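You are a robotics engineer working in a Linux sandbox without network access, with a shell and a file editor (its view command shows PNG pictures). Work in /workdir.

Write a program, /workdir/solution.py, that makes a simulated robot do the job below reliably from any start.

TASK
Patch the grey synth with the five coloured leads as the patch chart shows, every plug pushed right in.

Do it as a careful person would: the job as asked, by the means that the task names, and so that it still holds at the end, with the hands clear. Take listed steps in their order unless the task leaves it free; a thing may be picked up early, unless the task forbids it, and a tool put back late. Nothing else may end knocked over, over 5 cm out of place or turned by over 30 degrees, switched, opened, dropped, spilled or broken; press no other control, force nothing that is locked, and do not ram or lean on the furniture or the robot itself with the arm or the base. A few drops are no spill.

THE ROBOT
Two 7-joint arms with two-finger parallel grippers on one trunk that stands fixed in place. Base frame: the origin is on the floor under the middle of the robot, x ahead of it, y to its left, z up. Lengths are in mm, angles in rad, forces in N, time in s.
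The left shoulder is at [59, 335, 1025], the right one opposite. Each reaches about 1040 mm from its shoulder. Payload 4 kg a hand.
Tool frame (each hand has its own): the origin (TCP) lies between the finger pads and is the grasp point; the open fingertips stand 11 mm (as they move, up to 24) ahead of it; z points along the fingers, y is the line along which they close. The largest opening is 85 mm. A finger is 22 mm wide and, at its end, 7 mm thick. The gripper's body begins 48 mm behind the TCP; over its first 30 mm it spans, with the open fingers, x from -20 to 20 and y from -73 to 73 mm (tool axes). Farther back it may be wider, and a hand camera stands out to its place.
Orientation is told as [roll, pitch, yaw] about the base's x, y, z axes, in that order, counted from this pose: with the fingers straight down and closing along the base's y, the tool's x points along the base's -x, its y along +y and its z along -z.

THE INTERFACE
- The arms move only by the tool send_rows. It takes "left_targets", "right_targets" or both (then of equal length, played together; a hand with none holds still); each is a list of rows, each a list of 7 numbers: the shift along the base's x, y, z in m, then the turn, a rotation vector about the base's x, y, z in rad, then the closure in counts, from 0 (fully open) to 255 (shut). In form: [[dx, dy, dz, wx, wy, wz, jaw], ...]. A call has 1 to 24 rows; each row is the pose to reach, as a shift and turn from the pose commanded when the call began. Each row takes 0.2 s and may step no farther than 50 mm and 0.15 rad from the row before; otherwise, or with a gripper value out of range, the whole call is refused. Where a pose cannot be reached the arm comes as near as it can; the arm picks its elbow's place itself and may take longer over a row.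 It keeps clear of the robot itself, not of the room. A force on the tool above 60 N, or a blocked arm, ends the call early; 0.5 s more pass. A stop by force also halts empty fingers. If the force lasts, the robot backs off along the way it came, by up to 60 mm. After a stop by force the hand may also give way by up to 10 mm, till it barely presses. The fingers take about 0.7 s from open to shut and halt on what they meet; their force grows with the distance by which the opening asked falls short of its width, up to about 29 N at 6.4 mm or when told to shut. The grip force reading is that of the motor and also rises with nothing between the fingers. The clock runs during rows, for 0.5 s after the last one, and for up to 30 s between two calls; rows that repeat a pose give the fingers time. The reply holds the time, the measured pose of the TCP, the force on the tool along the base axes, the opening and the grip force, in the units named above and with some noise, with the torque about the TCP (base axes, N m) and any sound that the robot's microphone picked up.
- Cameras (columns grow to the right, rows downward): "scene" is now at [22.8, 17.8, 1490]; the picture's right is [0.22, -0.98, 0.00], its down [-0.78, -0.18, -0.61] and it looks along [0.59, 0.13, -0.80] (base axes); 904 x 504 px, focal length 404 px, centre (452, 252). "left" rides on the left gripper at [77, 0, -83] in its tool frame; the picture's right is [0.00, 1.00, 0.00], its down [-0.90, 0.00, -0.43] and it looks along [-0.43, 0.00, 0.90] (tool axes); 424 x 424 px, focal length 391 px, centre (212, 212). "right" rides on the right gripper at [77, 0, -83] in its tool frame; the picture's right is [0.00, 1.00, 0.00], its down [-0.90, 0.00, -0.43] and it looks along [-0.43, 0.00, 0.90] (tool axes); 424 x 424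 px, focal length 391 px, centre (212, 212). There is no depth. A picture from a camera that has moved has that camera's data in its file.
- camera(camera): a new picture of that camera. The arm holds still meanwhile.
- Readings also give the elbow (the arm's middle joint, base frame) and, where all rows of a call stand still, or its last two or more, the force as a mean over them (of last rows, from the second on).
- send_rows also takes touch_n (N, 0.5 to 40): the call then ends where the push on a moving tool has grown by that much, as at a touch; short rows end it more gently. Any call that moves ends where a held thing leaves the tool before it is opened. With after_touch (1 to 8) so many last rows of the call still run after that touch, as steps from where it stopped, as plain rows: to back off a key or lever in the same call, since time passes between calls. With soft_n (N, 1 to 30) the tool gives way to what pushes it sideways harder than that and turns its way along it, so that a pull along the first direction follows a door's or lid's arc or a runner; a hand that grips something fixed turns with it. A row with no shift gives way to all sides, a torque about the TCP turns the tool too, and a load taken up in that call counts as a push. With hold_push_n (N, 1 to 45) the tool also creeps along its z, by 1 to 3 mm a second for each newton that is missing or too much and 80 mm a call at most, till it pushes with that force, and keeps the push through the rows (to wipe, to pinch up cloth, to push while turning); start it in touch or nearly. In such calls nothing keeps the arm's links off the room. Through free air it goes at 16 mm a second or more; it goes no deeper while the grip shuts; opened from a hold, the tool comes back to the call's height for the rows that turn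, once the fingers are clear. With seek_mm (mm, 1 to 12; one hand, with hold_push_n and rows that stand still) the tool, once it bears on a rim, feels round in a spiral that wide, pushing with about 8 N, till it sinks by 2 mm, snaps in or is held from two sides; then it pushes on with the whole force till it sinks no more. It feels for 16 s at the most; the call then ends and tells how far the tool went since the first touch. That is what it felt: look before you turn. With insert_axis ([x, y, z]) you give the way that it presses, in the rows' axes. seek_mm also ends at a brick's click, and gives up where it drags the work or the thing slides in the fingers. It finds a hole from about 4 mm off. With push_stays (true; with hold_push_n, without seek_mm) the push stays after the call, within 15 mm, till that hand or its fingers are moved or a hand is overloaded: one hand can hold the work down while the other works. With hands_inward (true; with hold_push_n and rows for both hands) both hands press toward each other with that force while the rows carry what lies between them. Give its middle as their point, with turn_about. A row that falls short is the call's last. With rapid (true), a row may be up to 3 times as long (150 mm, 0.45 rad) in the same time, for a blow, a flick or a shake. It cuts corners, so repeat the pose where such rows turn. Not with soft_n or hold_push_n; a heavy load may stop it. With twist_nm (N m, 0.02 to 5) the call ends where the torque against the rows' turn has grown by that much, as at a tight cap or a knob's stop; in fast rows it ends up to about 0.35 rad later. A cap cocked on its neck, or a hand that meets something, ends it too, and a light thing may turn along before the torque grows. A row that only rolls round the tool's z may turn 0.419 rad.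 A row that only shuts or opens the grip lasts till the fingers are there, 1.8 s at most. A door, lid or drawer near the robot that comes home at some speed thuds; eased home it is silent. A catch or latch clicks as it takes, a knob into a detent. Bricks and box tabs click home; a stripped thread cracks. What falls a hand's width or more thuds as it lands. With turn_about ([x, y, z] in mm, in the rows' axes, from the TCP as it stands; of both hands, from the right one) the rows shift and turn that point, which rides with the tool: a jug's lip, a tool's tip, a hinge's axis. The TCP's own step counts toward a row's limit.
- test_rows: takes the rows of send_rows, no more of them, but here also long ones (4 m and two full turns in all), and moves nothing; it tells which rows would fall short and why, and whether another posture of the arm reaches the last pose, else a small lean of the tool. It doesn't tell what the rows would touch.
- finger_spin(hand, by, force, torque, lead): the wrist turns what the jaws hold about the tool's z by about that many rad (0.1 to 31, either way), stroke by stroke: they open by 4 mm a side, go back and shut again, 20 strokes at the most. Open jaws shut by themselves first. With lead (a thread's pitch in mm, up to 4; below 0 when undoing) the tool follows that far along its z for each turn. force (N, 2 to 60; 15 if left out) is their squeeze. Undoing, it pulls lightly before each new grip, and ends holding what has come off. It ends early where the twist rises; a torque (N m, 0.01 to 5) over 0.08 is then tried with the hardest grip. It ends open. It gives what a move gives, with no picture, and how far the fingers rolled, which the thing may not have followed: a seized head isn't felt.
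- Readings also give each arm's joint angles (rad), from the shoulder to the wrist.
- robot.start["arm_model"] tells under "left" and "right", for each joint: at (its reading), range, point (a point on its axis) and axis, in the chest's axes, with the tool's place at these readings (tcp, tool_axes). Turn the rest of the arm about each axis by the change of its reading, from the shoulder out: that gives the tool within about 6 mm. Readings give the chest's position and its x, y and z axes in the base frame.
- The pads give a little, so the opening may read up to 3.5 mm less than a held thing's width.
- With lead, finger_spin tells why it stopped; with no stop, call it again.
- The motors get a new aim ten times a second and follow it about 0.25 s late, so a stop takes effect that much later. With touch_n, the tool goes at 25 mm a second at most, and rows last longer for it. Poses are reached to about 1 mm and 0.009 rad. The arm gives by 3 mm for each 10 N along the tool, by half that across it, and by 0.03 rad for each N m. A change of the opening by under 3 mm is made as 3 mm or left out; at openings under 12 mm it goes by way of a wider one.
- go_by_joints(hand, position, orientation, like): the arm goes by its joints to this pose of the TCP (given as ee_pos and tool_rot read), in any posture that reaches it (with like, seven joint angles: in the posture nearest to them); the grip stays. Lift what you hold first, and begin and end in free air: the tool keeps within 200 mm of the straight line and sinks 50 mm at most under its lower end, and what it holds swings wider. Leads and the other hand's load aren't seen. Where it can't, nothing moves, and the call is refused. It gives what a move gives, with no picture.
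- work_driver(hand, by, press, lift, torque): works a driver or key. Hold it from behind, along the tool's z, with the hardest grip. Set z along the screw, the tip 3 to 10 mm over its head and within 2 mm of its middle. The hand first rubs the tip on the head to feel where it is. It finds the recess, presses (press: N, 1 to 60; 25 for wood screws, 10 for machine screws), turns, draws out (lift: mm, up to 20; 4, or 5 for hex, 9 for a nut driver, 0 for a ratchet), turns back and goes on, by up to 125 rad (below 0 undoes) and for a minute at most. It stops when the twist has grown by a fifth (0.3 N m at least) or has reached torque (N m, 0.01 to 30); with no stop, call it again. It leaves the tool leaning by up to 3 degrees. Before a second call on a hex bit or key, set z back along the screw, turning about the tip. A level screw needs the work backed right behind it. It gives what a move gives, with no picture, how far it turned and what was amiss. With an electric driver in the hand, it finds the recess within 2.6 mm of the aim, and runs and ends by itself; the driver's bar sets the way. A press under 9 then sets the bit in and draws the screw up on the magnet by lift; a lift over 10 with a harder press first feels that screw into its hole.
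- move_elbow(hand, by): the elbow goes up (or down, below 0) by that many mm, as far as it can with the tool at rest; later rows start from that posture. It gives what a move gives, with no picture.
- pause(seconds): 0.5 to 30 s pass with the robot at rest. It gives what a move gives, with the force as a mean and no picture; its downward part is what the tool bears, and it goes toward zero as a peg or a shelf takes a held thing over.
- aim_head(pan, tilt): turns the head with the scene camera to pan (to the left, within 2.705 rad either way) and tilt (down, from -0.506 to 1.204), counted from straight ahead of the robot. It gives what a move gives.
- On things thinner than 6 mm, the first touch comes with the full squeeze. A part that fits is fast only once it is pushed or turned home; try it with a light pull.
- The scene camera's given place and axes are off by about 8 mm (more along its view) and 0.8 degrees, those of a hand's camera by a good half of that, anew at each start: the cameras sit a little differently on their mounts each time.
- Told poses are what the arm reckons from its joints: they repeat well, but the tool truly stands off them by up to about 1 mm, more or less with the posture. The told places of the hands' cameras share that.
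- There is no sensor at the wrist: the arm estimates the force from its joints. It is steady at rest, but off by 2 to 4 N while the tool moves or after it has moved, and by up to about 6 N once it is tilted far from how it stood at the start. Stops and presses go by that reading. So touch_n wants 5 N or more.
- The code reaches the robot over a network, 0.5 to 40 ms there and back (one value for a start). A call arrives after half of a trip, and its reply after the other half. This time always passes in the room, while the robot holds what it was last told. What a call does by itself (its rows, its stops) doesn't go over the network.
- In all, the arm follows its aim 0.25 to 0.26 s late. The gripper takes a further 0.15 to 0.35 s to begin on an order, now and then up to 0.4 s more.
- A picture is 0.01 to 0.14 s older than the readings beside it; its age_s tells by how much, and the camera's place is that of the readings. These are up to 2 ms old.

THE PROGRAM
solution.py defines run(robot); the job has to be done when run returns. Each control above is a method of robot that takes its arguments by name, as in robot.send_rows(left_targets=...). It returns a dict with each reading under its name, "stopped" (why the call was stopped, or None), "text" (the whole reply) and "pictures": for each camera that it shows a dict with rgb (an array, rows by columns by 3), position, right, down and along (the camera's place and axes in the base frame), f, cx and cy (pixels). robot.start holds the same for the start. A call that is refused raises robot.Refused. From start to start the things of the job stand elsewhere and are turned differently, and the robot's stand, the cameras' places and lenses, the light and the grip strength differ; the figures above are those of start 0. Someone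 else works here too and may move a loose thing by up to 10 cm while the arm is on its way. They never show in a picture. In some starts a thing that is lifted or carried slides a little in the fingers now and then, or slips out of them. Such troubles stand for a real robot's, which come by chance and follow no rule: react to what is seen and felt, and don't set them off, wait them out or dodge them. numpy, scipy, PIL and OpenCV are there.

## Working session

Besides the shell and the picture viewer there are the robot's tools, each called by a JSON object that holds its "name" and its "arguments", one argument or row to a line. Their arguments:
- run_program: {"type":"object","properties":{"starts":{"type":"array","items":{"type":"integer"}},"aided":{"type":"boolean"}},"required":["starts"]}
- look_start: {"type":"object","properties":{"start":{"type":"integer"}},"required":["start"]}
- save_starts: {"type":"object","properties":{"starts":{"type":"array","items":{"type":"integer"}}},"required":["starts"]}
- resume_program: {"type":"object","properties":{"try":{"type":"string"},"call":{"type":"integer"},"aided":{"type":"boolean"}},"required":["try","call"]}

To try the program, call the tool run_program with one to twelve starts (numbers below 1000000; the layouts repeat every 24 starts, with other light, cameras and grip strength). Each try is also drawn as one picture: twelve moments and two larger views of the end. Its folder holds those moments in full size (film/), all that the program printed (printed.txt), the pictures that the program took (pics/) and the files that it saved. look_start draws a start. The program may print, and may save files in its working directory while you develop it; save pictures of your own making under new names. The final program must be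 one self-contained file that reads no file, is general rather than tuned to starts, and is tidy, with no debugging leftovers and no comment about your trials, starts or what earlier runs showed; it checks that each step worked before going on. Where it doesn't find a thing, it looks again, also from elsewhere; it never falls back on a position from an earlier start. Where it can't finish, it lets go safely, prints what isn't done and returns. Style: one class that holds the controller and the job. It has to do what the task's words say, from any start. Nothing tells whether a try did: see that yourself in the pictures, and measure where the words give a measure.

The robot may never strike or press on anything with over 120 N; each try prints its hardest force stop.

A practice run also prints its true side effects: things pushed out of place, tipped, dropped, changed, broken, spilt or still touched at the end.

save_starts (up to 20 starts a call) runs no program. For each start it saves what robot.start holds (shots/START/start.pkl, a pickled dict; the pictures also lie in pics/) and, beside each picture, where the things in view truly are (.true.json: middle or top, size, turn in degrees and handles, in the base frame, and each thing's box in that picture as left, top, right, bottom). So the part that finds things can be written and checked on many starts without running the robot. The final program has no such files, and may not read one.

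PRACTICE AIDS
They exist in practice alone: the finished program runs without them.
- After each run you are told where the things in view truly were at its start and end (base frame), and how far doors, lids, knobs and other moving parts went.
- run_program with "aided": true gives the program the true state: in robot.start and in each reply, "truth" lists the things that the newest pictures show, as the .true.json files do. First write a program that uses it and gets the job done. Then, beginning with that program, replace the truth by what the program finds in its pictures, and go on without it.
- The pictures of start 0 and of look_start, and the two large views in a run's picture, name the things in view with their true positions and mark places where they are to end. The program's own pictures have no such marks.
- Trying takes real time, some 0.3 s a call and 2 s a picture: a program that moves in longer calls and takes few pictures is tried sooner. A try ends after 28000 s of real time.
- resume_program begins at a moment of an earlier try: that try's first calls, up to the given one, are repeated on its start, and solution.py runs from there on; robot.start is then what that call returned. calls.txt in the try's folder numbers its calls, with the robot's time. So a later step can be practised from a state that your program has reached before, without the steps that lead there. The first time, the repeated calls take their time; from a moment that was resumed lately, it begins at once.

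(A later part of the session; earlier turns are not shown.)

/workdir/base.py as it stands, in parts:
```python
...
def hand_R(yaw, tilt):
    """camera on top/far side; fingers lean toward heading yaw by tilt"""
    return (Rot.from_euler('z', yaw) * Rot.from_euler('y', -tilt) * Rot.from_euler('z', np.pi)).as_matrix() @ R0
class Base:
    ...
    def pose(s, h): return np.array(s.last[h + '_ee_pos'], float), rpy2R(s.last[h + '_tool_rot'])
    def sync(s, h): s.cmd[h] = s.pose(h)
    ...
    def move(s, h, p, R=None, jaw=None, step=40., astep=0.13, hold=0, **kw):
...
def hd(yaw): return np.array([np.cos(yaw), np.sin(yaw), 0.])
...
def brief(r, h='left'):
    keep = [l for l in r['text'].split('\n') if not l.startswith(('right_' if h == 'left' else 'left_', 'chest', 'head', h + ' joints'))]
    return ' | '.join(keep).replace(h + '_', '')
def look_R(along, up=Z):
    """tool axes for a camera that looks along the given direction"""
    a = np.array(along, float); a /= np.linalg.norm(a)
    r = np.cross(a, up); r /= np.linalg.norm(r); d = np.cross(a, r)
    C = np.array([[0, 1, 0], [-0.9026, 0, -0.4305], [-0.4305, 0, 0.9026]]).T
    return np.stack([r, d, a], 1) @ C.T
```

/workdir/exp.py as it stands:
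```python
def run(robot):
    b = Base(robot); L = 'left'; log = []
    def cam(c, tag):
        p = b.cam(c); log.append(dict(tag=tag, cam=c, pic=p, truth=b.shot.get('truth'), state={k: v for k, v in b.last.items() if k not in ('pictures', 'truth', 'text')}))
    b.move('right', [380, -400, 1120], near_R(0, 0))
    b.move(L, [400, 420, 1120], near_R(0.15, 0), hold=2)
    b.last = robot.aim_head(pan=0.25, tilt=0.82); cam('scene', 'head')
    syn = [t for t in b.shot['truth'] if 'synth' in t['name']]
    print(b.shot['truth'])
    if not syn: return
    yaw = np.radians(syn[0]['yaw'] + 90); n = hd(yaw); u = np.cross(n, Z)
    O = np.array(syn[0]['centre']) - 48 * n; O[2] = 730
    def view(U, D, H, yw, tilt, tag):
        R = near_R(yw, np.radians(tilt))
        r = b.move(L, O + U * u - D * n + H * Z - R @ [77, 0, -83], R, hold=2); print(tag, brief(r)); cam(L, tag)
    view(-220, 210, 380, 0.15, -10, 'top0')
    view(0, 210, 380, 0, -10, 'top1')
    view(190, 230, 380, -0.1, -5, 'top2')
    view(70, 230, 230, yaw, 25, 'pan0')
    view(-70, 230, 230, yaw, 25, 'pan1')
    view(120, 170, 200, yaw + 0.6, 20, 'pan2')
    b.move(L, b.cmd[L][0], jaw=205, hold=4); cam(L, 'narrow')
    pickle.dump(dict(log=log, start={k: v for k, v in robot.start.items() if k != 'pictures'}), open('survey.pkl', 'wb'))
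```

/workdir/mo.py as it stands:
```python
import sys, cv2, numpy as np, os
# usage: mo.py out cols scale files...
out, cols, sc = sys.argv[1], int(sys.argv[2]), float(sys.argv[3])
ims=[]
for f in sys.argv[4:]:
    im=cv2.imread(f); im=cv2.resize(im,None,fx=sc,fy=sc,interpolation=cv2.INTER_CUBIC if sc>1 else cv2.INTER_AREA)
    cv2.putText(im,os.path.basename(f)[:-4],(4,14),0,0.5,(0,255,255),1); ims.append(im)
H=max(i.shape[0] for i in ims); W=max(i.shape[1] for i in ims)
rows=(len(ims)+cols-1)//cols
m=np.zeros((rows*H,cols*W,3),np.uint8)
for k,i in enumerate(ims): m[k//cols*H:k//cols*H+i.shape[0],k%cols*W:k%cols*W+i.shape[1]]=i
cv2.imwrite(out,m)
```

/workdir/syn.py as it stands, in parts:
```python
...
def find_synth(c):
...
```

View /workdir/v/m0.png

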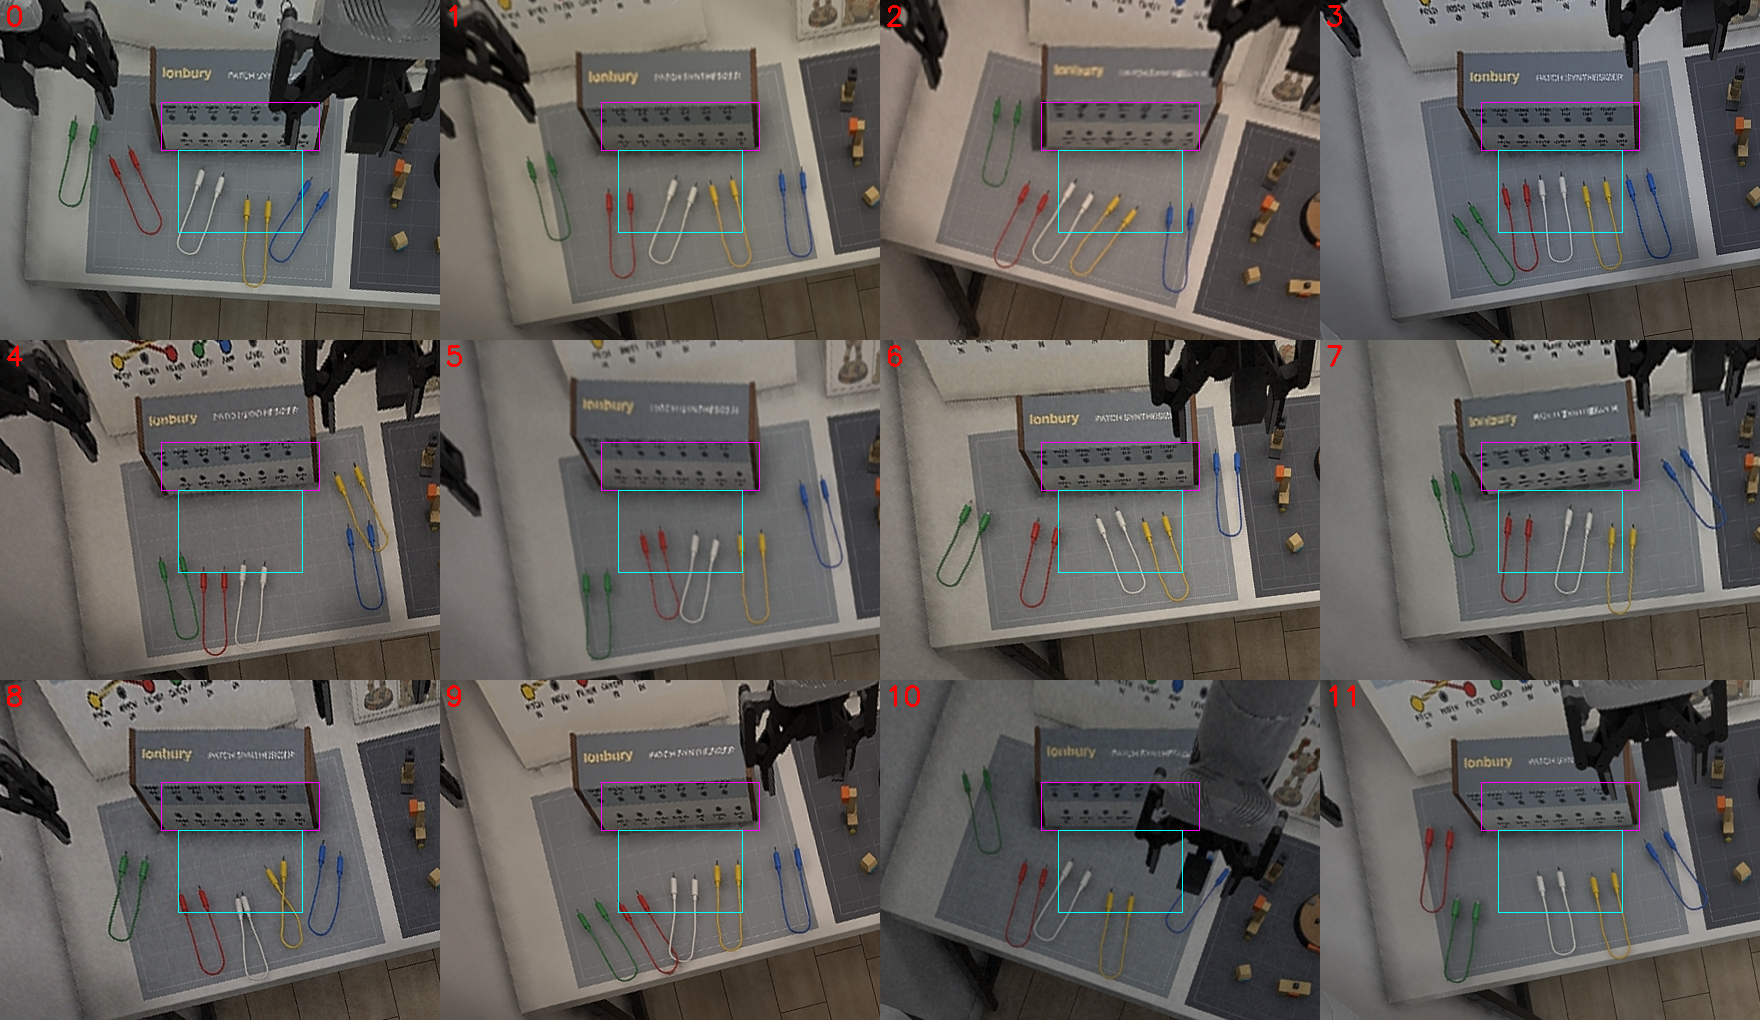

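View /workdir/v/m1.png

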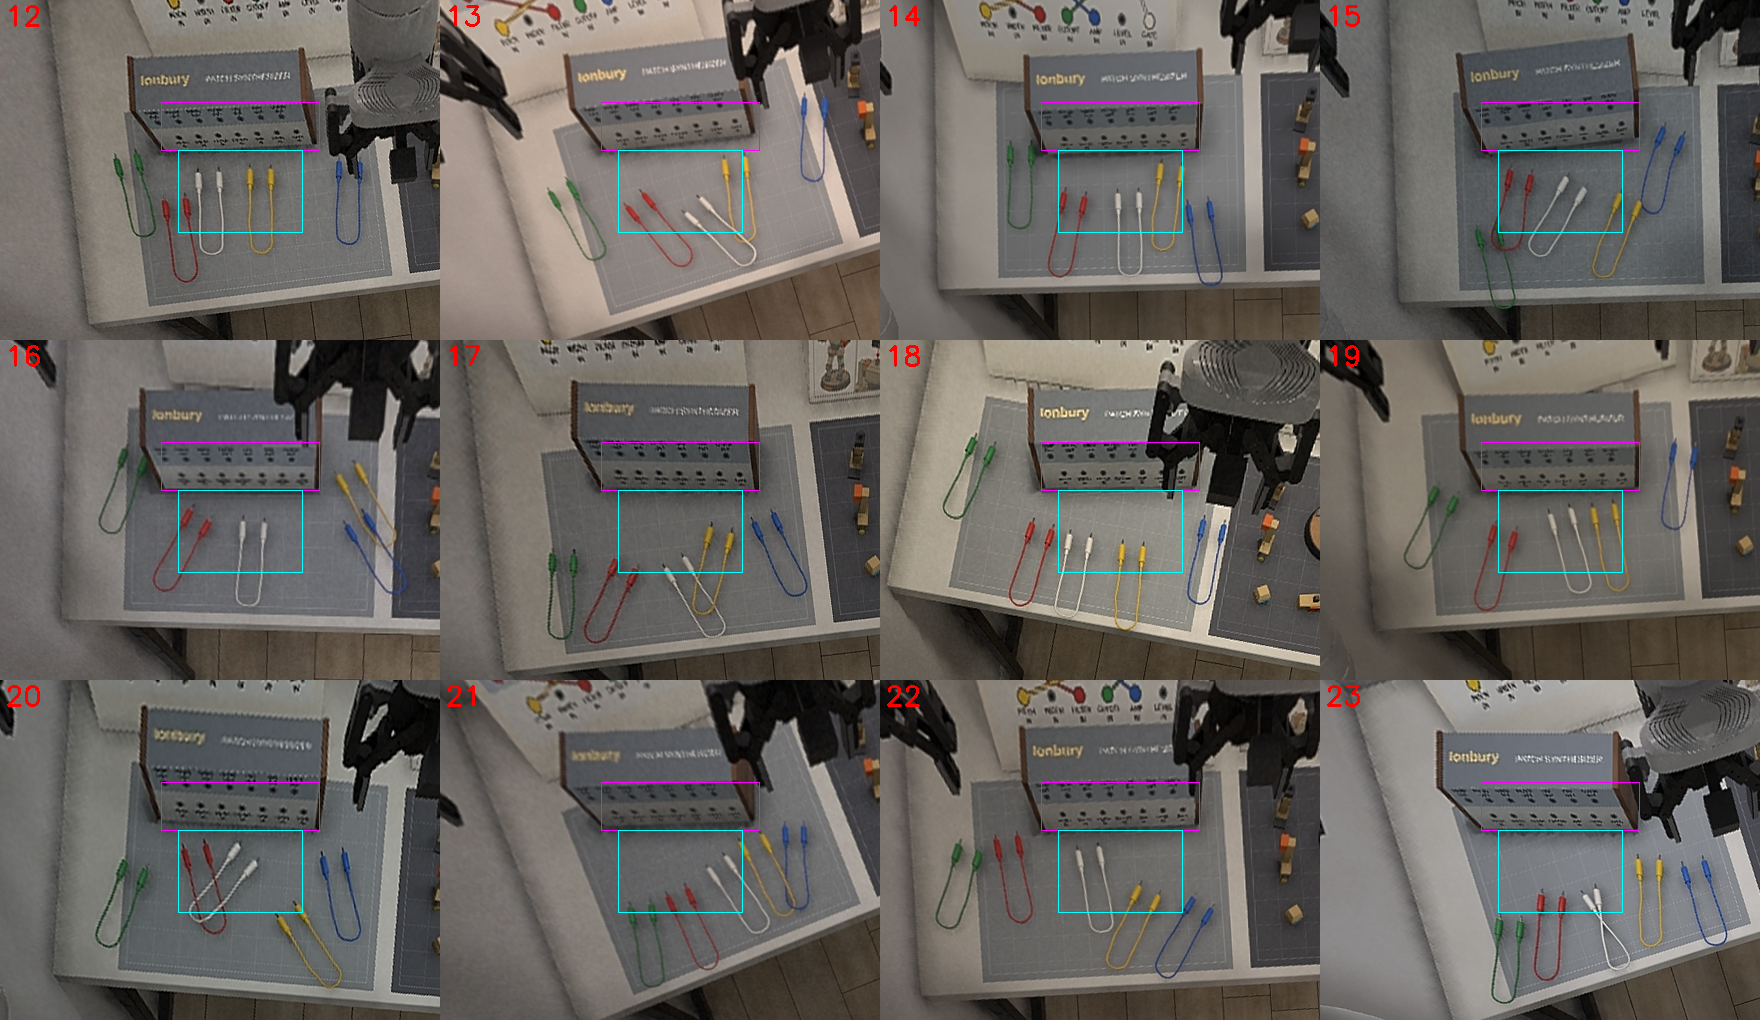

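```bash
cd /workdir; python3 - <<'E'
s=open('exp.py').read()
a=s.index("    syn = [t for"); b=s.index("    def view")
s=s[:a]+"    O, yaw, sc = find_synth(log[-1]['pic']); n = hd(yaw); u = np.cross(n, Z)\n"+s[b:]
s=s.replace("print(tag, brief(r)); cam(L, tag)","cam(L, tag); print(tag, np.round(b.pose(L)[0] - b.cmd[L][0], 1), r['left_joint angles'][4:], r['left_elbow'], r['stopped'])")
s=s.replace("def run(robot):","def run(robot):")
open('exp.py','w').write(s)
E
cat base.py syn.py exp.py > solution.py
```

```text
(no output)
```

{"name": "run_program", "arguments": {
  "starts": [8,10,12,13,15,16,21,23],
  "aided": true
}}

```text
start 8: the program ran to its end; ended at 24 s after 18 calls; force stops 0; side effects: none; picture: runs/007_start8/film.png
truly, at the start (base frame, mm): green patch lead middle [596.0, 414.0, 733.0]; green plug middle [687.0, 392.0, 736.0], turned -116.0 degrees; green plug middle [668.0, 354.0, 736.0], turned -116.0 degrees; red patch lead middle [494.0, 269.0, 733.0]; red plug middle [585.0, 295.0, 736.0], turned -87.0 degrees; red plug middle [585.0, 253.0, 736.0], turned -84.0 degrees; white patch lead middle [461.0, 182.0, 733.0]; white plug middle [551.0, 188.0, 736.0], turned -95.0 degrees; white plug middle [553.0, 174.0, 736.0], turned -87.0 degrees; yellow patch lead middle [509.0, 97.0, 736.0]; yellow plug middle [593.0, 111.0, 737.0], turned 108.0 degrees; yellow plug middle [602.0, 85.0, 736.0], turned 77.0 degrees; blue patch lead middle [517.0, 23.0, 733.0]; blue plug middle [616.0, 3.0, 736.0], turned -110.0 degrees; blue plug middle [586.0, -27.0, 736.0], turned -106.0 degrees; model head middle [511.0, -206.0, 740.0], turned -60.0 degrees
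truly, at the end (base frame, mm): green patch lead middle [596.0, 414.0, 733.0]; green plug middle [687.0, 392.0, 736.0], turned -116.0 degrees; green plug middle [668.0, 354.0, 736.0], turned -116.0 degrees; red patch lead middle [494.0, 269.0, 733.0]; red plug middle [585.0, 295.0, 736.0], turned -87.0 degrees; red plug middle [585.0, 253.0, 736.0], turned -84.0 degrees; white patch lead middle [461.0, 182.0, 733.0]; white plug middle [551.0, 188.0, 736.0], turned -95.0 degrees; white plug middle [553.0, 174.0, 736.0], turned -87.0 degrees; yellow patch lead middle [509.0, 97.0, 736.0]; yellow plug middle [593.0, 111.0, 737.0], turned 108.0 degrees; yellow plug middle [602.0, 85.0, 736.0], turned 77.0 degrees; blue patch lead middle [517.0, 23.0, 733.0]; blue plug middle [616.0, 3.0, 736.0], turned -110.0 degrees; patch synth middle [749.0, 141.0, 780.0], turned -103.0 degrees; lamp arm middle [608.0, -188.0, 759.0], turned -100.0 degrees
top0 [-0.2 -0.1 -1. ] [-0.571, 1.819, -2.813] [379.9, 292.1, 1296.0] None
top1 [-0.5 -0.8 -0.2] [-0.524, 1.714, -3.035] [298.9, 169.0, 1331.9] None
top2 [-0.6 -0.5 -0. ] [-1.023, 1.915, -3.06] [223.9, 18.2, 1254.1] None
pan0 [-0.1 -0.6 -0.6] [-1.337, 1.124, -2.292] [166.0, -10.9, 1247.0] None
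pan1 [ 0.4 -0.7 -0.5] [-1.375, 1.162, -1.95] [260.0, 52.8, 1271.0] None
pan2 [-1.7  1.8 -0.4] [-1.576, 1.703, -3.06] [246.9, -47.1, 1029.0] None

start 10: the program ran to its end; ended at 22 s after 18 calls; force stops 0; side effects: none; picture: runs/007_start10/film.png
truly, at the start (base frame, mm): green patch lead middle [577.0, 432.0, 733.0]; green plug middle [644.0, 498.0, 736.0], turned -58.0 degrees; green plug middle [666.0, 462.0, 736.0], turned -58.0 degrees; red patch lead middle [422.0, 302.0, 733.0]; red plug middle [512.0, 329.0, 736.0], turned -86.0 degrees; red plug middle [515.0, 287.0, 736.0], turned -86.0 degrees; white patch lead middle [452.0, 242.0, 733.0]; white plug middle [546.0, 247.0, 736.0], turned -99.0 degrees; white plug middle [539.0, 206.0, 736.0], turned -99.0 degrees; yellow patch lead middle [426.0, 108.0, 733.0]; yellow plug middle [512.0, 145.0, 736.0], turned -80.0 degrees; yellow plug middle [520.0, 104.0, 736.0], turned -80.0 degrees; blue patch lead middle [557.0, -6.0, 733.0]; blue plug middle [651.0, -13.0, 736.0], turned -108.0 degrees; blue plug middle [638.0, -53.0, 736.0], turned -108.0 degrees; model head middle [461.0, -156.0, 740.0], turned -60.0 degrees
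truly, at the end (base frame, mm): green patch lead middle [577.0, 432.0, 733.0]; green plug middle [644.0, 498.0, 736.0], turned -58.0 degrees; green plug middle [666.0, 462.0, 736.0], turned -58.0 degrees; red patch lead middle [422.0, 302.0, 733.0]; red plug middle [512.0, 329.0, 736.0], turned -86.0 degrees; red plug middle [515.0, 287.0, 736.0], turned -86.0 degrees; white patch lead middle [452.0, 242.0, 733.0]; white plug middle [546.0, 247.0, 736.0], turned -99.0 degrees; white plug middle [539.0, 206.0, 736.0], turned -99.0 degrees; yellow patch lead middle [426.0, 108.0, 733.0]; yellow plug middle [512.0, 145.0, 736.0], turned -80.0 degrees; yellow plug middle [520.0, 104.0, 736.0], turned -80.0 degrees; blue patch lead middle [557.0, -6.0, 733.0]; blue plug middle [651.0, -13.0, 736.0], turned -108.0 degrees; blue plug middle [638.0, -53.0, 736.0], turned -108.0 degrees; patch synth middle [709.0, 195.0, 780.0], turned -70.0 degrees
top0 [ 0.1 -0.1 -0.7] [-0.227, 1.429, -3.054] [192.9, 258.8, 1418.0] None
top1 [-0.2 -0.8 -0.6] [-0.738, 1.785, -3.056] [241.0, 79.1, 1310.0] None
top2 [-31.  122.7  -4.7] [-1.168, 2.053, -3.067] [266.1, 21.0, 1223.0] None
pan0 [-32.  122.7  -4. ] [-1.281, 1.368, -2.798] [165.1, -54.1, 1160.0] None
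pan1 [-31.9 122.9  -4.2] [-1.276, 1.293, -2.302] [230.1, -4.0, 1217.1] None
pan2 [-57.2 158.9   7.8] [-1.457, 1.897, -3.058] [285.9, -24.1, 996.1] None

start 12: the program ran to its end; ended at 22 s after 18 calls; force stops 0; side effects: none; picture: runs/007_start12/film.png
truly, at the start (base frame, mm): green patch lead middle [566.0, 462.0, 733.0]; green plug middle [654.0, 492.0, 736.0], turned -83.0 degrees; green plug middle [659.0, 451.0, 736.0], turned -83.0 degrees; red patch lead middle [466.0, 386.0, 733.0]; red plug middle [557.0, 408.0, 736.0], turned -90.0 degrees; red plug middle [557.0, 366.0, 736.0], turned -90.0 degrees; white patch lead middle [512.0, 323.0, 733.0]; white plug middle [605.0, 335.0, 736.0], turned -95.0 degrees; white plug middle [601.0, 293.0, 736.0], turned -95.0 degrees; yellow patch lead middle [506.0, 222.0, 733.0]; yellow plug middle [599.0, 231.0, 736.0], turned -97.0 degrees; yellow plug middle [594.0, 189.0, 736.0], turned -97.0 degrees; blue patch lead middle [499.0, 44.0, 733.0]; blue plug middle [593.0, 51.0, 736.0], turned -100.0 degrees; blue plug middle [586.0, 9.0, 736.0], turned -99.0 degrees; model head middle [461.0, -155.0, 740.0], turned -60.0 degrees
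truly, at the end (base frame, mm): green patch lead middle [566.0, 462.0, 733.0]; green plug middle [654.0, 492.0, 736.0], turned -83.0 degrees; green plug middle [659.0, 451.0, 736.0], turned -83.0 degrees; red patch lead middle [466.0, 386.0, 733.0]; red plug middle [557.0, 408.0, 736.0], turned -90.0 degrees; red plug middle [557.0, 366.0, 736.0], turned -90.0 degrees; white patch lead middle [512.0, 323.0, 733.0]; white plug middle [605.0, 335.0, 736.0], turned -95.0 degrees; white plug middle [601.0, 293.0, 736.0], turned -95.0 degrees; yellow patch lead middle [506.0, 222.0, 733.0]; yellow plug middle [599.0, 231.0, 736.0], turned -97.0 degrees; yellow plug middle [594.0, 189.0, 736.0], turned -97.0 degrees; blue patch lead middle [499.0, 44.0, 733.0]; patch synth middle [710.0, 242.0, 780.0], turned -94.0 degrees; lamp arm middle [559.0, -137.0, 759.0], turned -100.0 degrees; patch chart middle [924.0, 170.0, 863.0], turned -91.0 degrees
top0 [-0.4 -0.3 -0.2] [-0.164, 1.592, -2.794] [303.0, 372.0, 1366.0] None
top1 [-0.2 -0.4  0.6] [-0.204, 1.51, -3.06] [249.0, 260.9, 1394.0] None
top2 [ 0.  -0.4  0.2] [-0.593, 1.587, -3.061] [177.9, 95.9, 1354.1] None
pan0 [-0.1 -0.1 -0. ] [-1.089, 0.674, -2.295] [147.0, 104.1, 1369.1] None
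pan1 [0.3 0.2 0.3] [-1.148, 0.738, -1.881] [219.1, 180.9, 1385.0] None
pan2 [-0.  -0.3 -0.3] [-1.264, 1.278, -2.95] [212.0, -39.0, 1158.9] None

start 13: the program ran to its end; ended at 22 s after 18 calls; force stops 0; side effects: none; picture: runs/007_start13/film.png
truly, at the start (base frame, mm): green patch lead middle [591.0, 367.0, 733.0]; green plug middle [676.0, 406.0, 736.0], turned -78.0 degrees; green plug middle [685.0, 365.0, 736.0], turned -78.0 degrees; red patch lead middle [525.0, 209.0, 733.0]; red plug middle [601.0, 263.0, 736.0], turned -68.0 degrees; red plug middle [617.0, 224.0, 736.0], turned -68.0 degrees; white patch lead middle [484.0, 88.0, 734.0]; white plug middle [553.0, 151.0, 736.0], turned -58.0 degrees; white plug middle [573.0, 115.0, 736.0], turned -63.0 degrees; yellow patch lead middle [538.0, 50.0, 733.0]; yellow plug middle [632.0, 55.0, 736.0], turned -100.0 degrees; yellow plug middle [625.0, 13.0, 736.0], turned -100.0 degrees; blue patch lead middle [612.0, -125.0, 733.0]; blue plug middle [705.0, -136.0, 736.0], turned -110.0 degrees; blue plug middle [691.0, -175.0, 736.0], turned -110.0 degrees; model head middle [511.0, -255.0, 740.0], turned -60.0 degrees
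truly, at the end (base frame, mm): green patch lead middle [591.0, 367.0, 733.0]; green plug middle [676.0, 406.0, 736.0], turned -78.0 degrees; green plug middle [685.0, 365.0, 736.0], turned -78.0 degrees; red patch lead middle [525.0, 209.0, 733.0]; red plug middle [601.0, 263.0, 736.0], turned -68.0 degrees; red plug middle [617.0, 224.0, 736.0], turned -68.0 degrees; white patch lead middle [484.0, 88.0, 734.0]; white plug middle [553.0, 151.0, 736.0], turned -58.0 degrees; white plug middle [573.0, 115.0, 736.0], turned -63.0 degrees; yellow patch lead middle [538.0, 50.0, 733.0]; yellow plug middle [632.0, 55.0, 736.0], turned -100.0 degrees; yellow plug middle [625.0, 13.0, 736.0], turned -100.0 degrees; blue patch lead middle [612.0, -125.0, 733.0]; blue plug middle [705.0, -136.0, 736.0], turned -110.0 degrees; blue plug middle [691.0, -175.0, 736.0], turned -110.0 degrees; patch synth middle [758.0, 121.0, 780.0], turned -101.0 degrees
top0 [0. 0. 0.] [0.262, 1.552, 2.962] [118.0, 435.1, 1428.1] stopped in row 3 (left hand): the arm was blocked; the commanded pose is now the measured one
top1 [0. 0. 0.] [0.265, 1.553, 2.908] [134.1, 426.9, 1427.9] stopped in row 3 (left hand): the arm was blocked (upper arm on something outside); the commanded pose is now the measured one
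top2 [-0.2 -0.4 -0.1] [0.501, 1.639, 2.3] [348.2, 257.9, 1323.0] None
pan0 [0.2 0.4 0.5] [0.96, 0.67, 2.154] [295.0, 352.0, 1373.0] None
pan1 [0. 0. 0.] [0.85, 0.588, 2.525] [275.0, 428.0, 1372.9] stopped in row 6 (left hand): the arm was blocked (upper arm on something outside); the commanded pose is now the measured one
pan2 [-0.1  0.2 -0.2] [0.723, 0.864, 1.775] [325.0, 253.1, 1342.8] None

start 15: the program ran to its end; ended at 19 s after 18 calls; force stops 0; side effects: none; picture: runs/007_start15/film.png
truly, at the start (base frame, mm): green patch lead middle [435.0, 286.0, 733.0]; green plug middle [520.0, 324.0, 736.0], turned -79.0 degrees; green plug middle [528.0, 283.0, 736.0], turned -79.0 degrees; red patch lead middle [545.0, 263.0, 735.0]; red plug middle [638.0, 260.0, 736.0], turned -105.0 degrees; red plug middle [627.0, 219.0, 736.0], turned -105.0 degrees; white patch lead middle [533.0, 183.0, 733.0]; white plug middle [621.0, 151.0, 736.0], turned -122.0 degrees; white plug middle [599.0, 116.0, 736.0], turned -122.0 degrees; yellow patch lead middle [492.0, 60.0, 733.0]; yellow plug middle [585.0, 42.0, 736.0], turned -114.0 degrees; yellow plug middle [568.0, 4.0, 736.0], turned -114.0 degrees; blue patch lead middle [620.0, -36.0, 733.0]; blue plug middle [714.0, -48.0, 736.0], turned -115.0 degrees; blue plug middle [696.0, -86.0, 736.0], turned -115.0 degrees; lamp arm middle [609.0, -237.0, 759.0], turned -100.0 degrees
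truly, at the end (base frame, mm): green patch lead middle [435.0, 286.0, 733.0]; green plug middle [520.0, 324.0, 736.0], turned -79.0 degrees; green plug middle [528.0, 283.0, 736.0], turned -79.0 degrees; red patch lead middle [545.0, 263.0, 735.0]; red plug middle [638.0, 260.0, 736.0], turned -105.0 degrees; red plug middle [627.0, 219.0, 736.0], turned -105.0 degrees; white patch lead middle [533.0, 183.0, 733.0]; white plug middle [621.0, 151.0, 736.0], turned -122.0 degrees; white plug middle [599.0, 116.0, 736.0], turned -122.0 degrees; yellow patch lead middle [492.0, 60.0, 733.0]; blue patch lead middle [620.0, -36.0, 733.0]; blue plug middle [714.0, -48.0, 736.0], turned -115.0 degrees; blue plug middle [696.0, -86.0, 736.0], turned -115.0 degrees; patch synth middle [748.0, 156.0, 780.0], turned -85.0 degrees; patch chart middle [948.0, 73.0, 863.0], turned -96.0 degrees; model hip block middle [515.0, -360.0, 742.0], turned -78.0 degrees
top0 [-0.3 -0.4  0. ] [-0.571, 1.74, -2.749] [346.0, 244.0, 1321.9] None
top1 [-0.5 -0.6 -0.6] [-0.623, 1.773, -3.053] [299.1, 138.9, 1313.8] None
top2 [ 5.1 67.2 -2.7] [-1.216, 2.053, -3.061] [287.1, 33.0, 1217.8] None
pan0 [ 4.8 68.3 -2.4] [-1.393, 1.307, -2.457] [213.0, -26.0, 1190.2] None
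pan1 [ 5.  68.3 -2.3] [-1.417, 1.316, -2.086] [295.0, 42.0, 1222.0] None
pan2 [-0.4 89.2  3.5] [-1.464, 1.58, -3.065] [279.9, -26.1, 1074.0] None

start 16: the program ran to its end; ended at 23 s after 18 calls; force stops 0; side effects: none; picture: runs/007_start16/film.png
truly, at the start (base frame, mm): green patch lead middle [573.0, 386.0, 733.0]; green plug middle [666.0, 375.0, 736.0], turned -109.0 degrees; green plug middle [652.0, 335.0, 736.0], turned -109.0 degrees; red patch lead middle [462.0, 271.0, 733.0]; red plug middle [553.0, 245.0, 736.0], turned -119.0 degrees; red plug middle [532.0, 209.0, 736.0], turned -119.0 degrees; white patch lead middle [438.0, 120.0, 733.0]; white plug middle [530.0, 136.0, 736.0], turned -93.0 degrees; white plug middle [529.0, 94.0, 736.0], turned -93.0 degrees; yellow patch lead middle [561.0, -124.0, 733.0]; yellow plug middle [627.0, -57.0, 736.0], turned -58.0 degrees; yellow plug middle [650.0, -93.0, 736.0], turned -58.0 degrees; blue patch lead middle [467.0, -146.0, 733.0]; blue plug middle [531.0, -78.0, 736.0], turned -56.0 degrees; blue plug middle [554.0, -113.0, 736.0], turned -57.0 degrees; patch synth middle [659.0, 145.0, 780.0], turned -89.0 degrees
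truly, at the end (base frame, mm): green patch lead middle [573.0, 386.0, 733.0]; green plug middle [666.0, 375.0, 736.0], turned -109.0 degrees; green plug middle [652.0, 335.0, 736.0], turned -109.0 degrees; red patch lead middle [462.0, 271.0, 733.0]; red plug middle [553.0, 245.0, 736.0], turned -119.0 degrees; red plug middle [532.0, 209.0, 736.0], turned -119.0 degrees; white patch lead middle [438.0, 120.0, 733.0]; white plug middle [530.0, 136.0, 736.0], turned -93.0 degrees; white plug middle [529.0, 94.0, 736.0], turned -93.0 degrees; yellow patch lead middle [561.0, -124.0, 733.0]; yellow plug middle [627.0, -57.0, 736.0], turned -58.0 degrees; yellow plug middle [650.0, -93.0, 736.0], turned -58.0 degrees; blue patch lead middle [467.0, -146.0, 733.0]; blue plug middle [531.0, -78.0, 736.0], turned -56.0 degrees; blue plug middle [554.0, -113.0, 736.0], turned -57.0 degrees; patch synth middle [659.0, 145.0, 780.0], turned -89.0 degrees
top0 [-0.3  0.  -0.3] [-0.222, 1.473, -2.951] [235.9, 284.0, 1404.0] None
top1 [-0.  -0.3  0. ] [-0.548, 1.642, -3.061] [218.1, 123.0, 1355.9] None
top2 [ 0.7 31.2 -1.6] [-1.204, 2.046, -3.061] [202.0, -18.1, 1214.9] None
pan0 [ 0.5 31.5 -1.9] [-1.372, 1.368, -2.564] [112.9, -67.0, 1155.1] None
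pan1 [ 0.1 31.5 -1.9] [-1.381, 1.337, -2.094] [202.9, -20.9, 1206.9] None
pan2 [-8.3 56.4  4.5] [-1.546, 1.887, -3.061] [228.0, -54.0, 982.9] None

start 21: the program ran to its end; ended at 23 s after 18 calls; force stops 0; side effects: none; picture: runs/007_start21/film.png
truly, at the start (base frame, mm): green patch lead middle [472.0, 360.0, 733.0]; green plug middle [565.0, 360.0, 736.0], turned -103.0 degrees; green plug middle [556.0, 319.0, 736.0], turned -103.0 degrees; red patch lead middle [466.0, 253.0, 733.0]; red plug middle [557.0, 278.0, 736.0], turned -88.0 degrees; red plug middle [558.0, 236.0, 736.0], turned -88.0 degrees; white patch lead middle [494.0, 136.0, 733.0]; white plug middle [578.0, 177.0, 736.0], turned -76.0 degrees; white plug middle [588.0, 136.0, 736.0], turned -76.0 degrees; yellow patch lead middle [510.0, 70.0, 734.0]; yellow plug middle [603.0, 100.0, 736.0], turned -84.0 degrees; yellow plug middle [601.0, 54.0, 736.0], turned -84.0 degrees; blue patch lead middle [507.0, 25.0, 734.0]; blue plug middle [600.0, 11.0, 736.0], turned -109.0 degrees; blue plug middle [587.0, -24.0, 736.0], turned -111.0 degrees; model head middle [511.0, -206.0, 740.0], turned -60.0 degrees
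truly, at the end (base frame, mm): green patch lead middle [472.0, 360.0, 733.0]; green plug middle [565.0, 360.0, 736.0], turned -103.0 degrees; green plug middle [556.0, 319.0, 736.0], turned -103.0 degrees; red patch lead middle [466.0, 253.0, 733.0]; red plug middle [557.0, 278.0, 736.0], turned -88.0 degrees; red plug middle [558.0, 236.0, 736.0], turned -88.0 degrees; white plug middle [578.0, 177.0, 736.0], turned -76.0 degrees; white plug middle [588.0, 136.0, 736.0], turned -76.0 degrees; yellow patch lead middle [510.0, 70.0, 734.0]; yellow plug middle [603.0, 100.0, 736.0], turned -84.0 degrees; yellow plug middle [601.0, 54.0, 736.0], turned -84.0 degrees; patch synth middle [748.0, 189.0, 780.0], turned -110.0 degrees; lamp arm middle [608.0, -188.0, 759.0], turned -100.0 degrees; patch chart middle [977.0, 214.0, 863.0], turned -90.0 degrees; straight model leg middle [715.0, -194.0, 769.0], turned -105.0 degrees; model head middle [511.0, -206.0, 740.0], turned -60.0 degrees
top0 [ 1.5 -4.   0.2] [-0.501, 1.946, -2.889] [408.0, 369.0, 1258.0] None
top1 [ 0.  -0.1 -0.1] [-0.389, 1.672, -2.99] [310.0, 222.0, 1345.1] None
top2 [-0.6  0.  -0.2] [-0.618, 1.621, -3.06] [200.9, 92.8, 1342.9] None
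pan0 [ 0.1 -0.3 -0.2] [-1.025, 0.682, -2.183] [190.0, 135.9, 1375.1] None
pan1 [ 0.2 -0.1 -0.2] [-1.079, 0.806, -1.88] [265.1, 200.1, 1368.8] None
pan2 [-0.2 -0.2  0.3] [-1.25, 1.176, -2.843] [222.9, -19.9, 1193.0] None

start 23: the program ran to its end; ended at 23 s after 18 calls; force stops 0; side effects: none; picture: runs/007_start23/film.png
truly, at the start (base frame, mm): green patch lead middle [467.0, 465.0, 733.0]; green plug middle [558.0, 448.0, 736.0], turned -114.0 degrees; green plug middle [542.0, 409.0, 736.0], turned -114.0 degrees; red patch lead middle [487.0, 371.0, 733.0]; red plug middle [579.0, 354.0, 736.0], turned -114.0 degrees; red plug middle [562.0, 316.0, 736.0], turned -114.0 degrees; white patch lead middle [464.0, 246.0, 736.0]; white plug middle [549.0, 263.0, 737.0], turned 107.0 degrees; white plug middle [555.0, 244.0, 736.0], turned 83.0 degrees; yellow patch lead middle [491.0, 156.0, 733.0]; yellow plug middle [586.0, 149.0, 736.0], turned -102.0 degrees; yellow plug middle [572.0, 110.0, 736.0], turned -109.0 degrees; blue patch lead middle [454.0, 45.0, 733.0]; blue plug middle [546.0, 65.0, 736.0], turned -91.0 degrees; blue plug middle [545.0, 23.0, 736.0], turned -91.0 degrees; model head middle [511.0, -156.0, 740.0], turned -60.0 degrees
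truly, at the end (base frame, mm): green patch lead middle [467.0, 465.0, 733.0]; green plug middle [558.0, 448.0, 736.0], turned -114.0 degrees; green plug middle [542.0, 409.0, 736.0], turned -114.0 degrees; red patch lead middle [487.0, 371.0, 733.0]; red plug middle [579.0, 354.0, 736.0], turned -114.0 degrees; red plug middle [562.0, 316.0, 736.0], turned -114.0 degrees; white plug middle [549.0, 263.0, 737.0], turned 107.0 degrees; white plug middle [555.0, 244.0, 736.0], turned 83.0 degrees; yellow patch lead middle [491.0, 156.0, 733.0]; yellow plug middle [586.0, 149.0, 736.0], turned -102.0 degrees; blue patch lead middle [454.0, 45.0, 733.0]; patch synth middle [753.0, 263.0, 780.0], turned -108.0 degrees; patch chart middle [979.0, 184.0, 863.0], turned -89.0 degrees; lamp arm middle [608.0, -138.0, 759.0], turned -100.0 degrees; straight model leg middle [715.0, -144.0, 769.0], turned -105.0 degrees; model head middle [511.0, -156.0, 740.0], turned -60.0 degrees
top0 [ -7.5 -27.7  14.3] [-0.716, 2.002, -2.721] [412.0, 376.1, 1251.9] None
top1 [0.  0.  0.2] [-0.579, 1.731, -2.686] [329.1, 204.8, 1323.2] None
top2 [-0.  -0.2  0.1] [-0.56, 1.58, -2.929] [208.9, 120.1, 1358.0] None
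pan0 [-0.5  0.2  0.1] [-0.915, 0.569, -2.147] [206.0, 210.0, 1400.9] None
pan1 [-0.2 -0.2  0.1] [-0.979, 0.75, -1.843] [270.0, 268.0, 1384.1] None
pan2 [-0.4 -0.2  0.6] [-1.164, 1.011, -2.747] [251.0, 27.8, 1248.1] None
```

```bash
cd /workdir; ls runs/007_start12; R=runs/007_start12; python3 mo.py v/a.png 4 1 $(ls $R/pics/*.png | grep left | tail -n +2) $(ls runs/007_start10/pics/*left.png | sed -n 3p)
```

```text
calls.txt
film
film.png
pics
printed.txt
solution.py
survey.pkl
```

View /workdir/v/a.png

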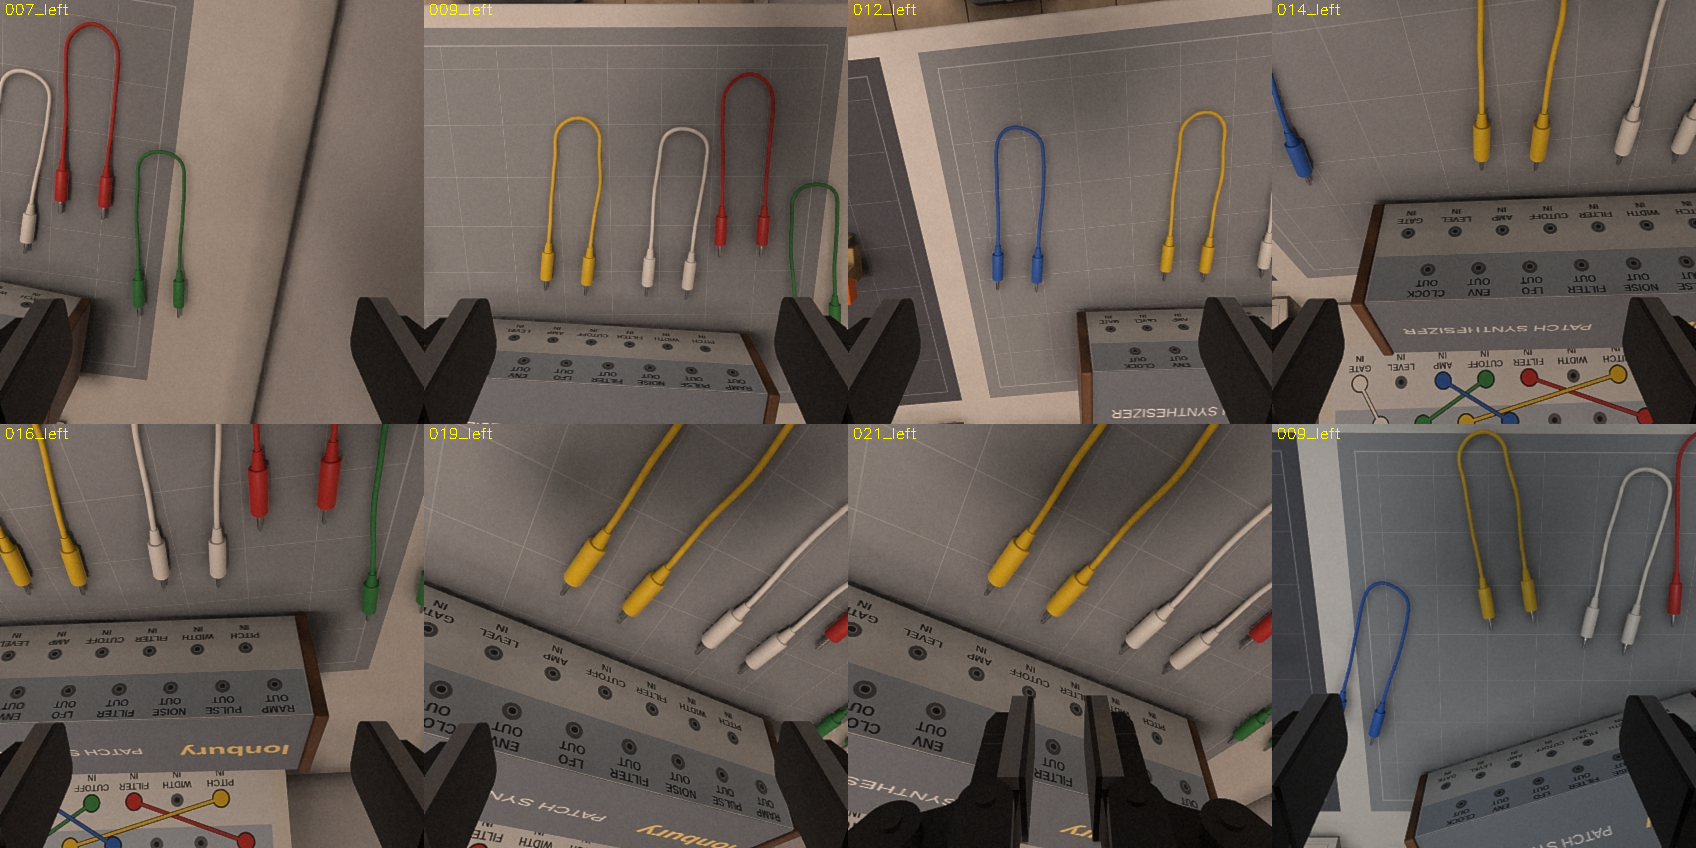

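```bash
cd /workdir; cat > exp.py <<'E'
def run(robot):
    b = Base(robot); L = 'left'; out = open('log.txt', 'w')
    def P(*a): print(*a, file=out, flush=True)
    def S(r): return 'F%s w%s el%s j%s %s %s' % (r['left_wrist_force'], r['left_grip_width'], np.round(r['left_elbow']), np.round(r['left_joint angles'][4:], 1), r['stopped'] or '', [l for l in r['text'].split('\n') if not l.startswith(('left', 'right', 'time', 'chest', 'head'))])
    b.move('right', [400, -330, 1100])
    p, R = b.cmd['right']
    b.move('right', p, Rot.from_euler('z', -1.6).as_matrix() @ R)
    b.move('right', p, hand_R(0, 0))
    Ro = look_R([0.1, 1, -0.35]); po = np.array([590, -230, 880]) - Ro @ [77, 0, -83]
    b.move('right', po, Ro)
    p, R = b.cmd['left']
    b.move(L, p, Rot.from_euler('z', 1.6).as_matrix() @ R)
    b.move(L, p, hand_R(0, 0))
    syaw = 0.047; n = hd(syaw); u = np.cross(n, Z); O = np.array([678, 73.2, 802.5])
    tilt = np.radians(20)
    def jack(row, i): return O + u * ((i - 3.25) * 38 + row * 19) - Z * row * 35
    def pick(c, yaw):
        h = hd(yaw); R = hand_R(yaw, tilt); c = np.array(c, float)
        low = 23.5 * np.cos(tilt) + 11 * np.sin(tilt); fore = 23.5 * np.sin(tilt) + 11 * np.cos(tilt)
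        tcp = c + h * (13 - 4 - fore); tcp[2] = 730 + low + 0.8
        b.move(L, [*b.cmd[L][0][:2], 880])
        b.move(L, tcp + Z * 80, R, jaw=180, hold=1); b.cam(L)
        P('down', S(b.move(L, tcp, step=20, hold=2)))
        P('shut', S(b.move(L, tcp, jaw=255, hold=3))); b.cam(L)
        return R.T @ (c + 27 * h - tcp)
    def goto(tip, p, yaw, roll=0, **kw):
        R = Rot.from_rotvec(hd(yaw) * roll).as_matrix() @ hand_R(yaw, tilt)
        return b.move(L, np.array(p) - R @ tip, R, **kw)
    def where(tip, J):
        p, R = b.pose(L); d = p + R @ tip - J; return np.round([d @ u, d[2], d @ n], 1)
    tip = pick([605, 109, 736], np.radians(-15))
    J = jack(1, 3)
    goto(tip, [620, 102, 790], 0, step=15)
    goto(tip, J - n * 15, syaw, step=15, hold=2); b.cam(L); b.cam('right')
    for du, dz, mode in [(0, 0, 'p'), (0, 1.5, 'p'), (0, -1.5, 'p'), (1.5, 0, 'p'), (-1.5, 0, 'p'), (0, 2.5, 'p'), (0, -2.5, 'p'), (2.5, 0, 'p'), (0, 3.5, 's'), (-2, -3.5, 's'), (0, 0, 's')]:
        o = u * du + Z * dz
        goto(tip, J + o - n * 4, syaw, step=10, hold=1)
        if mode == 'p':
            r = goto(tip, J + o + n * 12, syaw, step=3, hold=2); P(du, dz, 'half', where(tip, J), S(r))
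            if where(tip, J)[2] > 4:
                r = goto(tip, J + o + n * 22, syaw, step=3, hold=2); P('    full', where(tip, J), S(r))
        else:
            r = goto(tip, J + o + n * 1, syaw, step=3, hold=1)
            r = b.last = robot.send_rows(left_targets=[[0, 0, 0, 0, 0, 0, 255]] * 10, hold_push_n=14, seek_mm=5, insert_axis=list(n)); b.sync(L)
            P(du, dz, 'seek', where(tip, J), S(r), r['time_s'])
        r = goto(tip, J + o + n * 8, syaw, step=4, hold=2); P('    pull', where(tip, J), S(r))
        r = goto(tip, J + o - n * 15, syaw, step=4, hold=1); P('    out', where(tip, J), S(r))
        if dz > 2 or dz < -2: b.cam(L); b.cam('right')
    goto(tip, J - n * 4, syaw, step=10, hold=1)
    for k in (20, 23, 26, 29):
        r = goto(tip, J + n * k, syaw, step=3, hold=3); P('push', k, where(tip, J), S(r))
    b.cam('right')
    goto(tip, J + n * 16, syaw, step=3, hold=1)
    b.move(L, b.cmd[L][0], jaw=200, hold=4)
    b.move(L, b.cmd[L][0] + Z * 80 - n * 60); b.cam(L); b.cam('right')
E
cat base.py syn.py exp.py > solution.py
```

```text
(no output)
```

{"name": "run_program", "arguments": {
  "starts": [0],
  "aided": true
}}

```text
start 0: the program ran to its end; ended at 153 s after 87 calls; force stops 1, the hardest at 60 N; side effects: none; picture: runs/008_start0/film.png
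truly, at the start (base frame, mm): green patch lead middle [604.0, 402.0, 733.0]; green plug middle [698.0, 408.0, 736.0], turned -99.0 degrees; green plug middle [692.0, 366.0, 736.0], turned -99.0 degrees; red patch lead middle [557.0, 262.0, 733.0]; red plug middle [629.0, 322.0, 736.0], turned -63.0 degrees; red plug middle [648.0, 284.0, 736.0], turned -63.0 degrees; white patch lead middle [522.0, 154.0, 733.0]; white plug middle [616.0, 149.0, 736.0], turned -105.0 degrees; white plug middle [605.0, 109.0, 736.0], turned -105.0 degrees; yellow patch lead middle [470.0, 30.0, 733.0]; yellow plug middle [562.0, 52.0, 736.0], turned -90.0 degrees; yellow plug middle [562.0, 10.0, 736.0], turned -90.0 degrees; blue patch lead middle [518.0, -37.0, 733.0]; blue plug middle [609.0, -62.0, 736.0], turned -119.0 degrees; blue plug middle [589.0, -99.0, 736.0], turned -119.0 degrees; patch synth middle [726.0, 75.0, 780.0], turned -87.0 degrees
truly, at the end (base frame, mm): green patch lead middle [604.0, 402.0, 733.0]; green plug middle [698.0, 408.0, 736.0], turned -99.0 degrees; green plug middle [692.0, 366.0, 736.0], turned -99.0 degrees; red patch lead middle [557.0, 262.0, 733.0]; red plug middle [629.0, 322.0, 736.0], turned -63.0 degrees; red plug middle [648.0, 284.0, 736.0], turned -63.0 degrees; white patch lead middle [548.0, 78.0, 738.0]; white plug middle [621.0, 147.0, 736.0], turned -60.0 degrees; white plug middle [647.0, 63.0, 737.0], turned -85.0 degrees; yellow patch lead middle [470.0, 30.0, 733.0]; yellow plug middle [562.0, 52.0, 736.0], turned -90.0 degrees; yellow plug middle [562.0, 10.0, 736.0], turned -90.0 degrees; blue patch lead middle [518.0, -37.0, 733.0]; blue plug middle [609.0, -62.0, 736.0], turned -119.0 degrees; blue plug middle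 [589.0, -99.0, 736.0], turned -119.0 degrees; patch synth middle [726.0, 75.0, 780.0], turned -87.0 degrees
```

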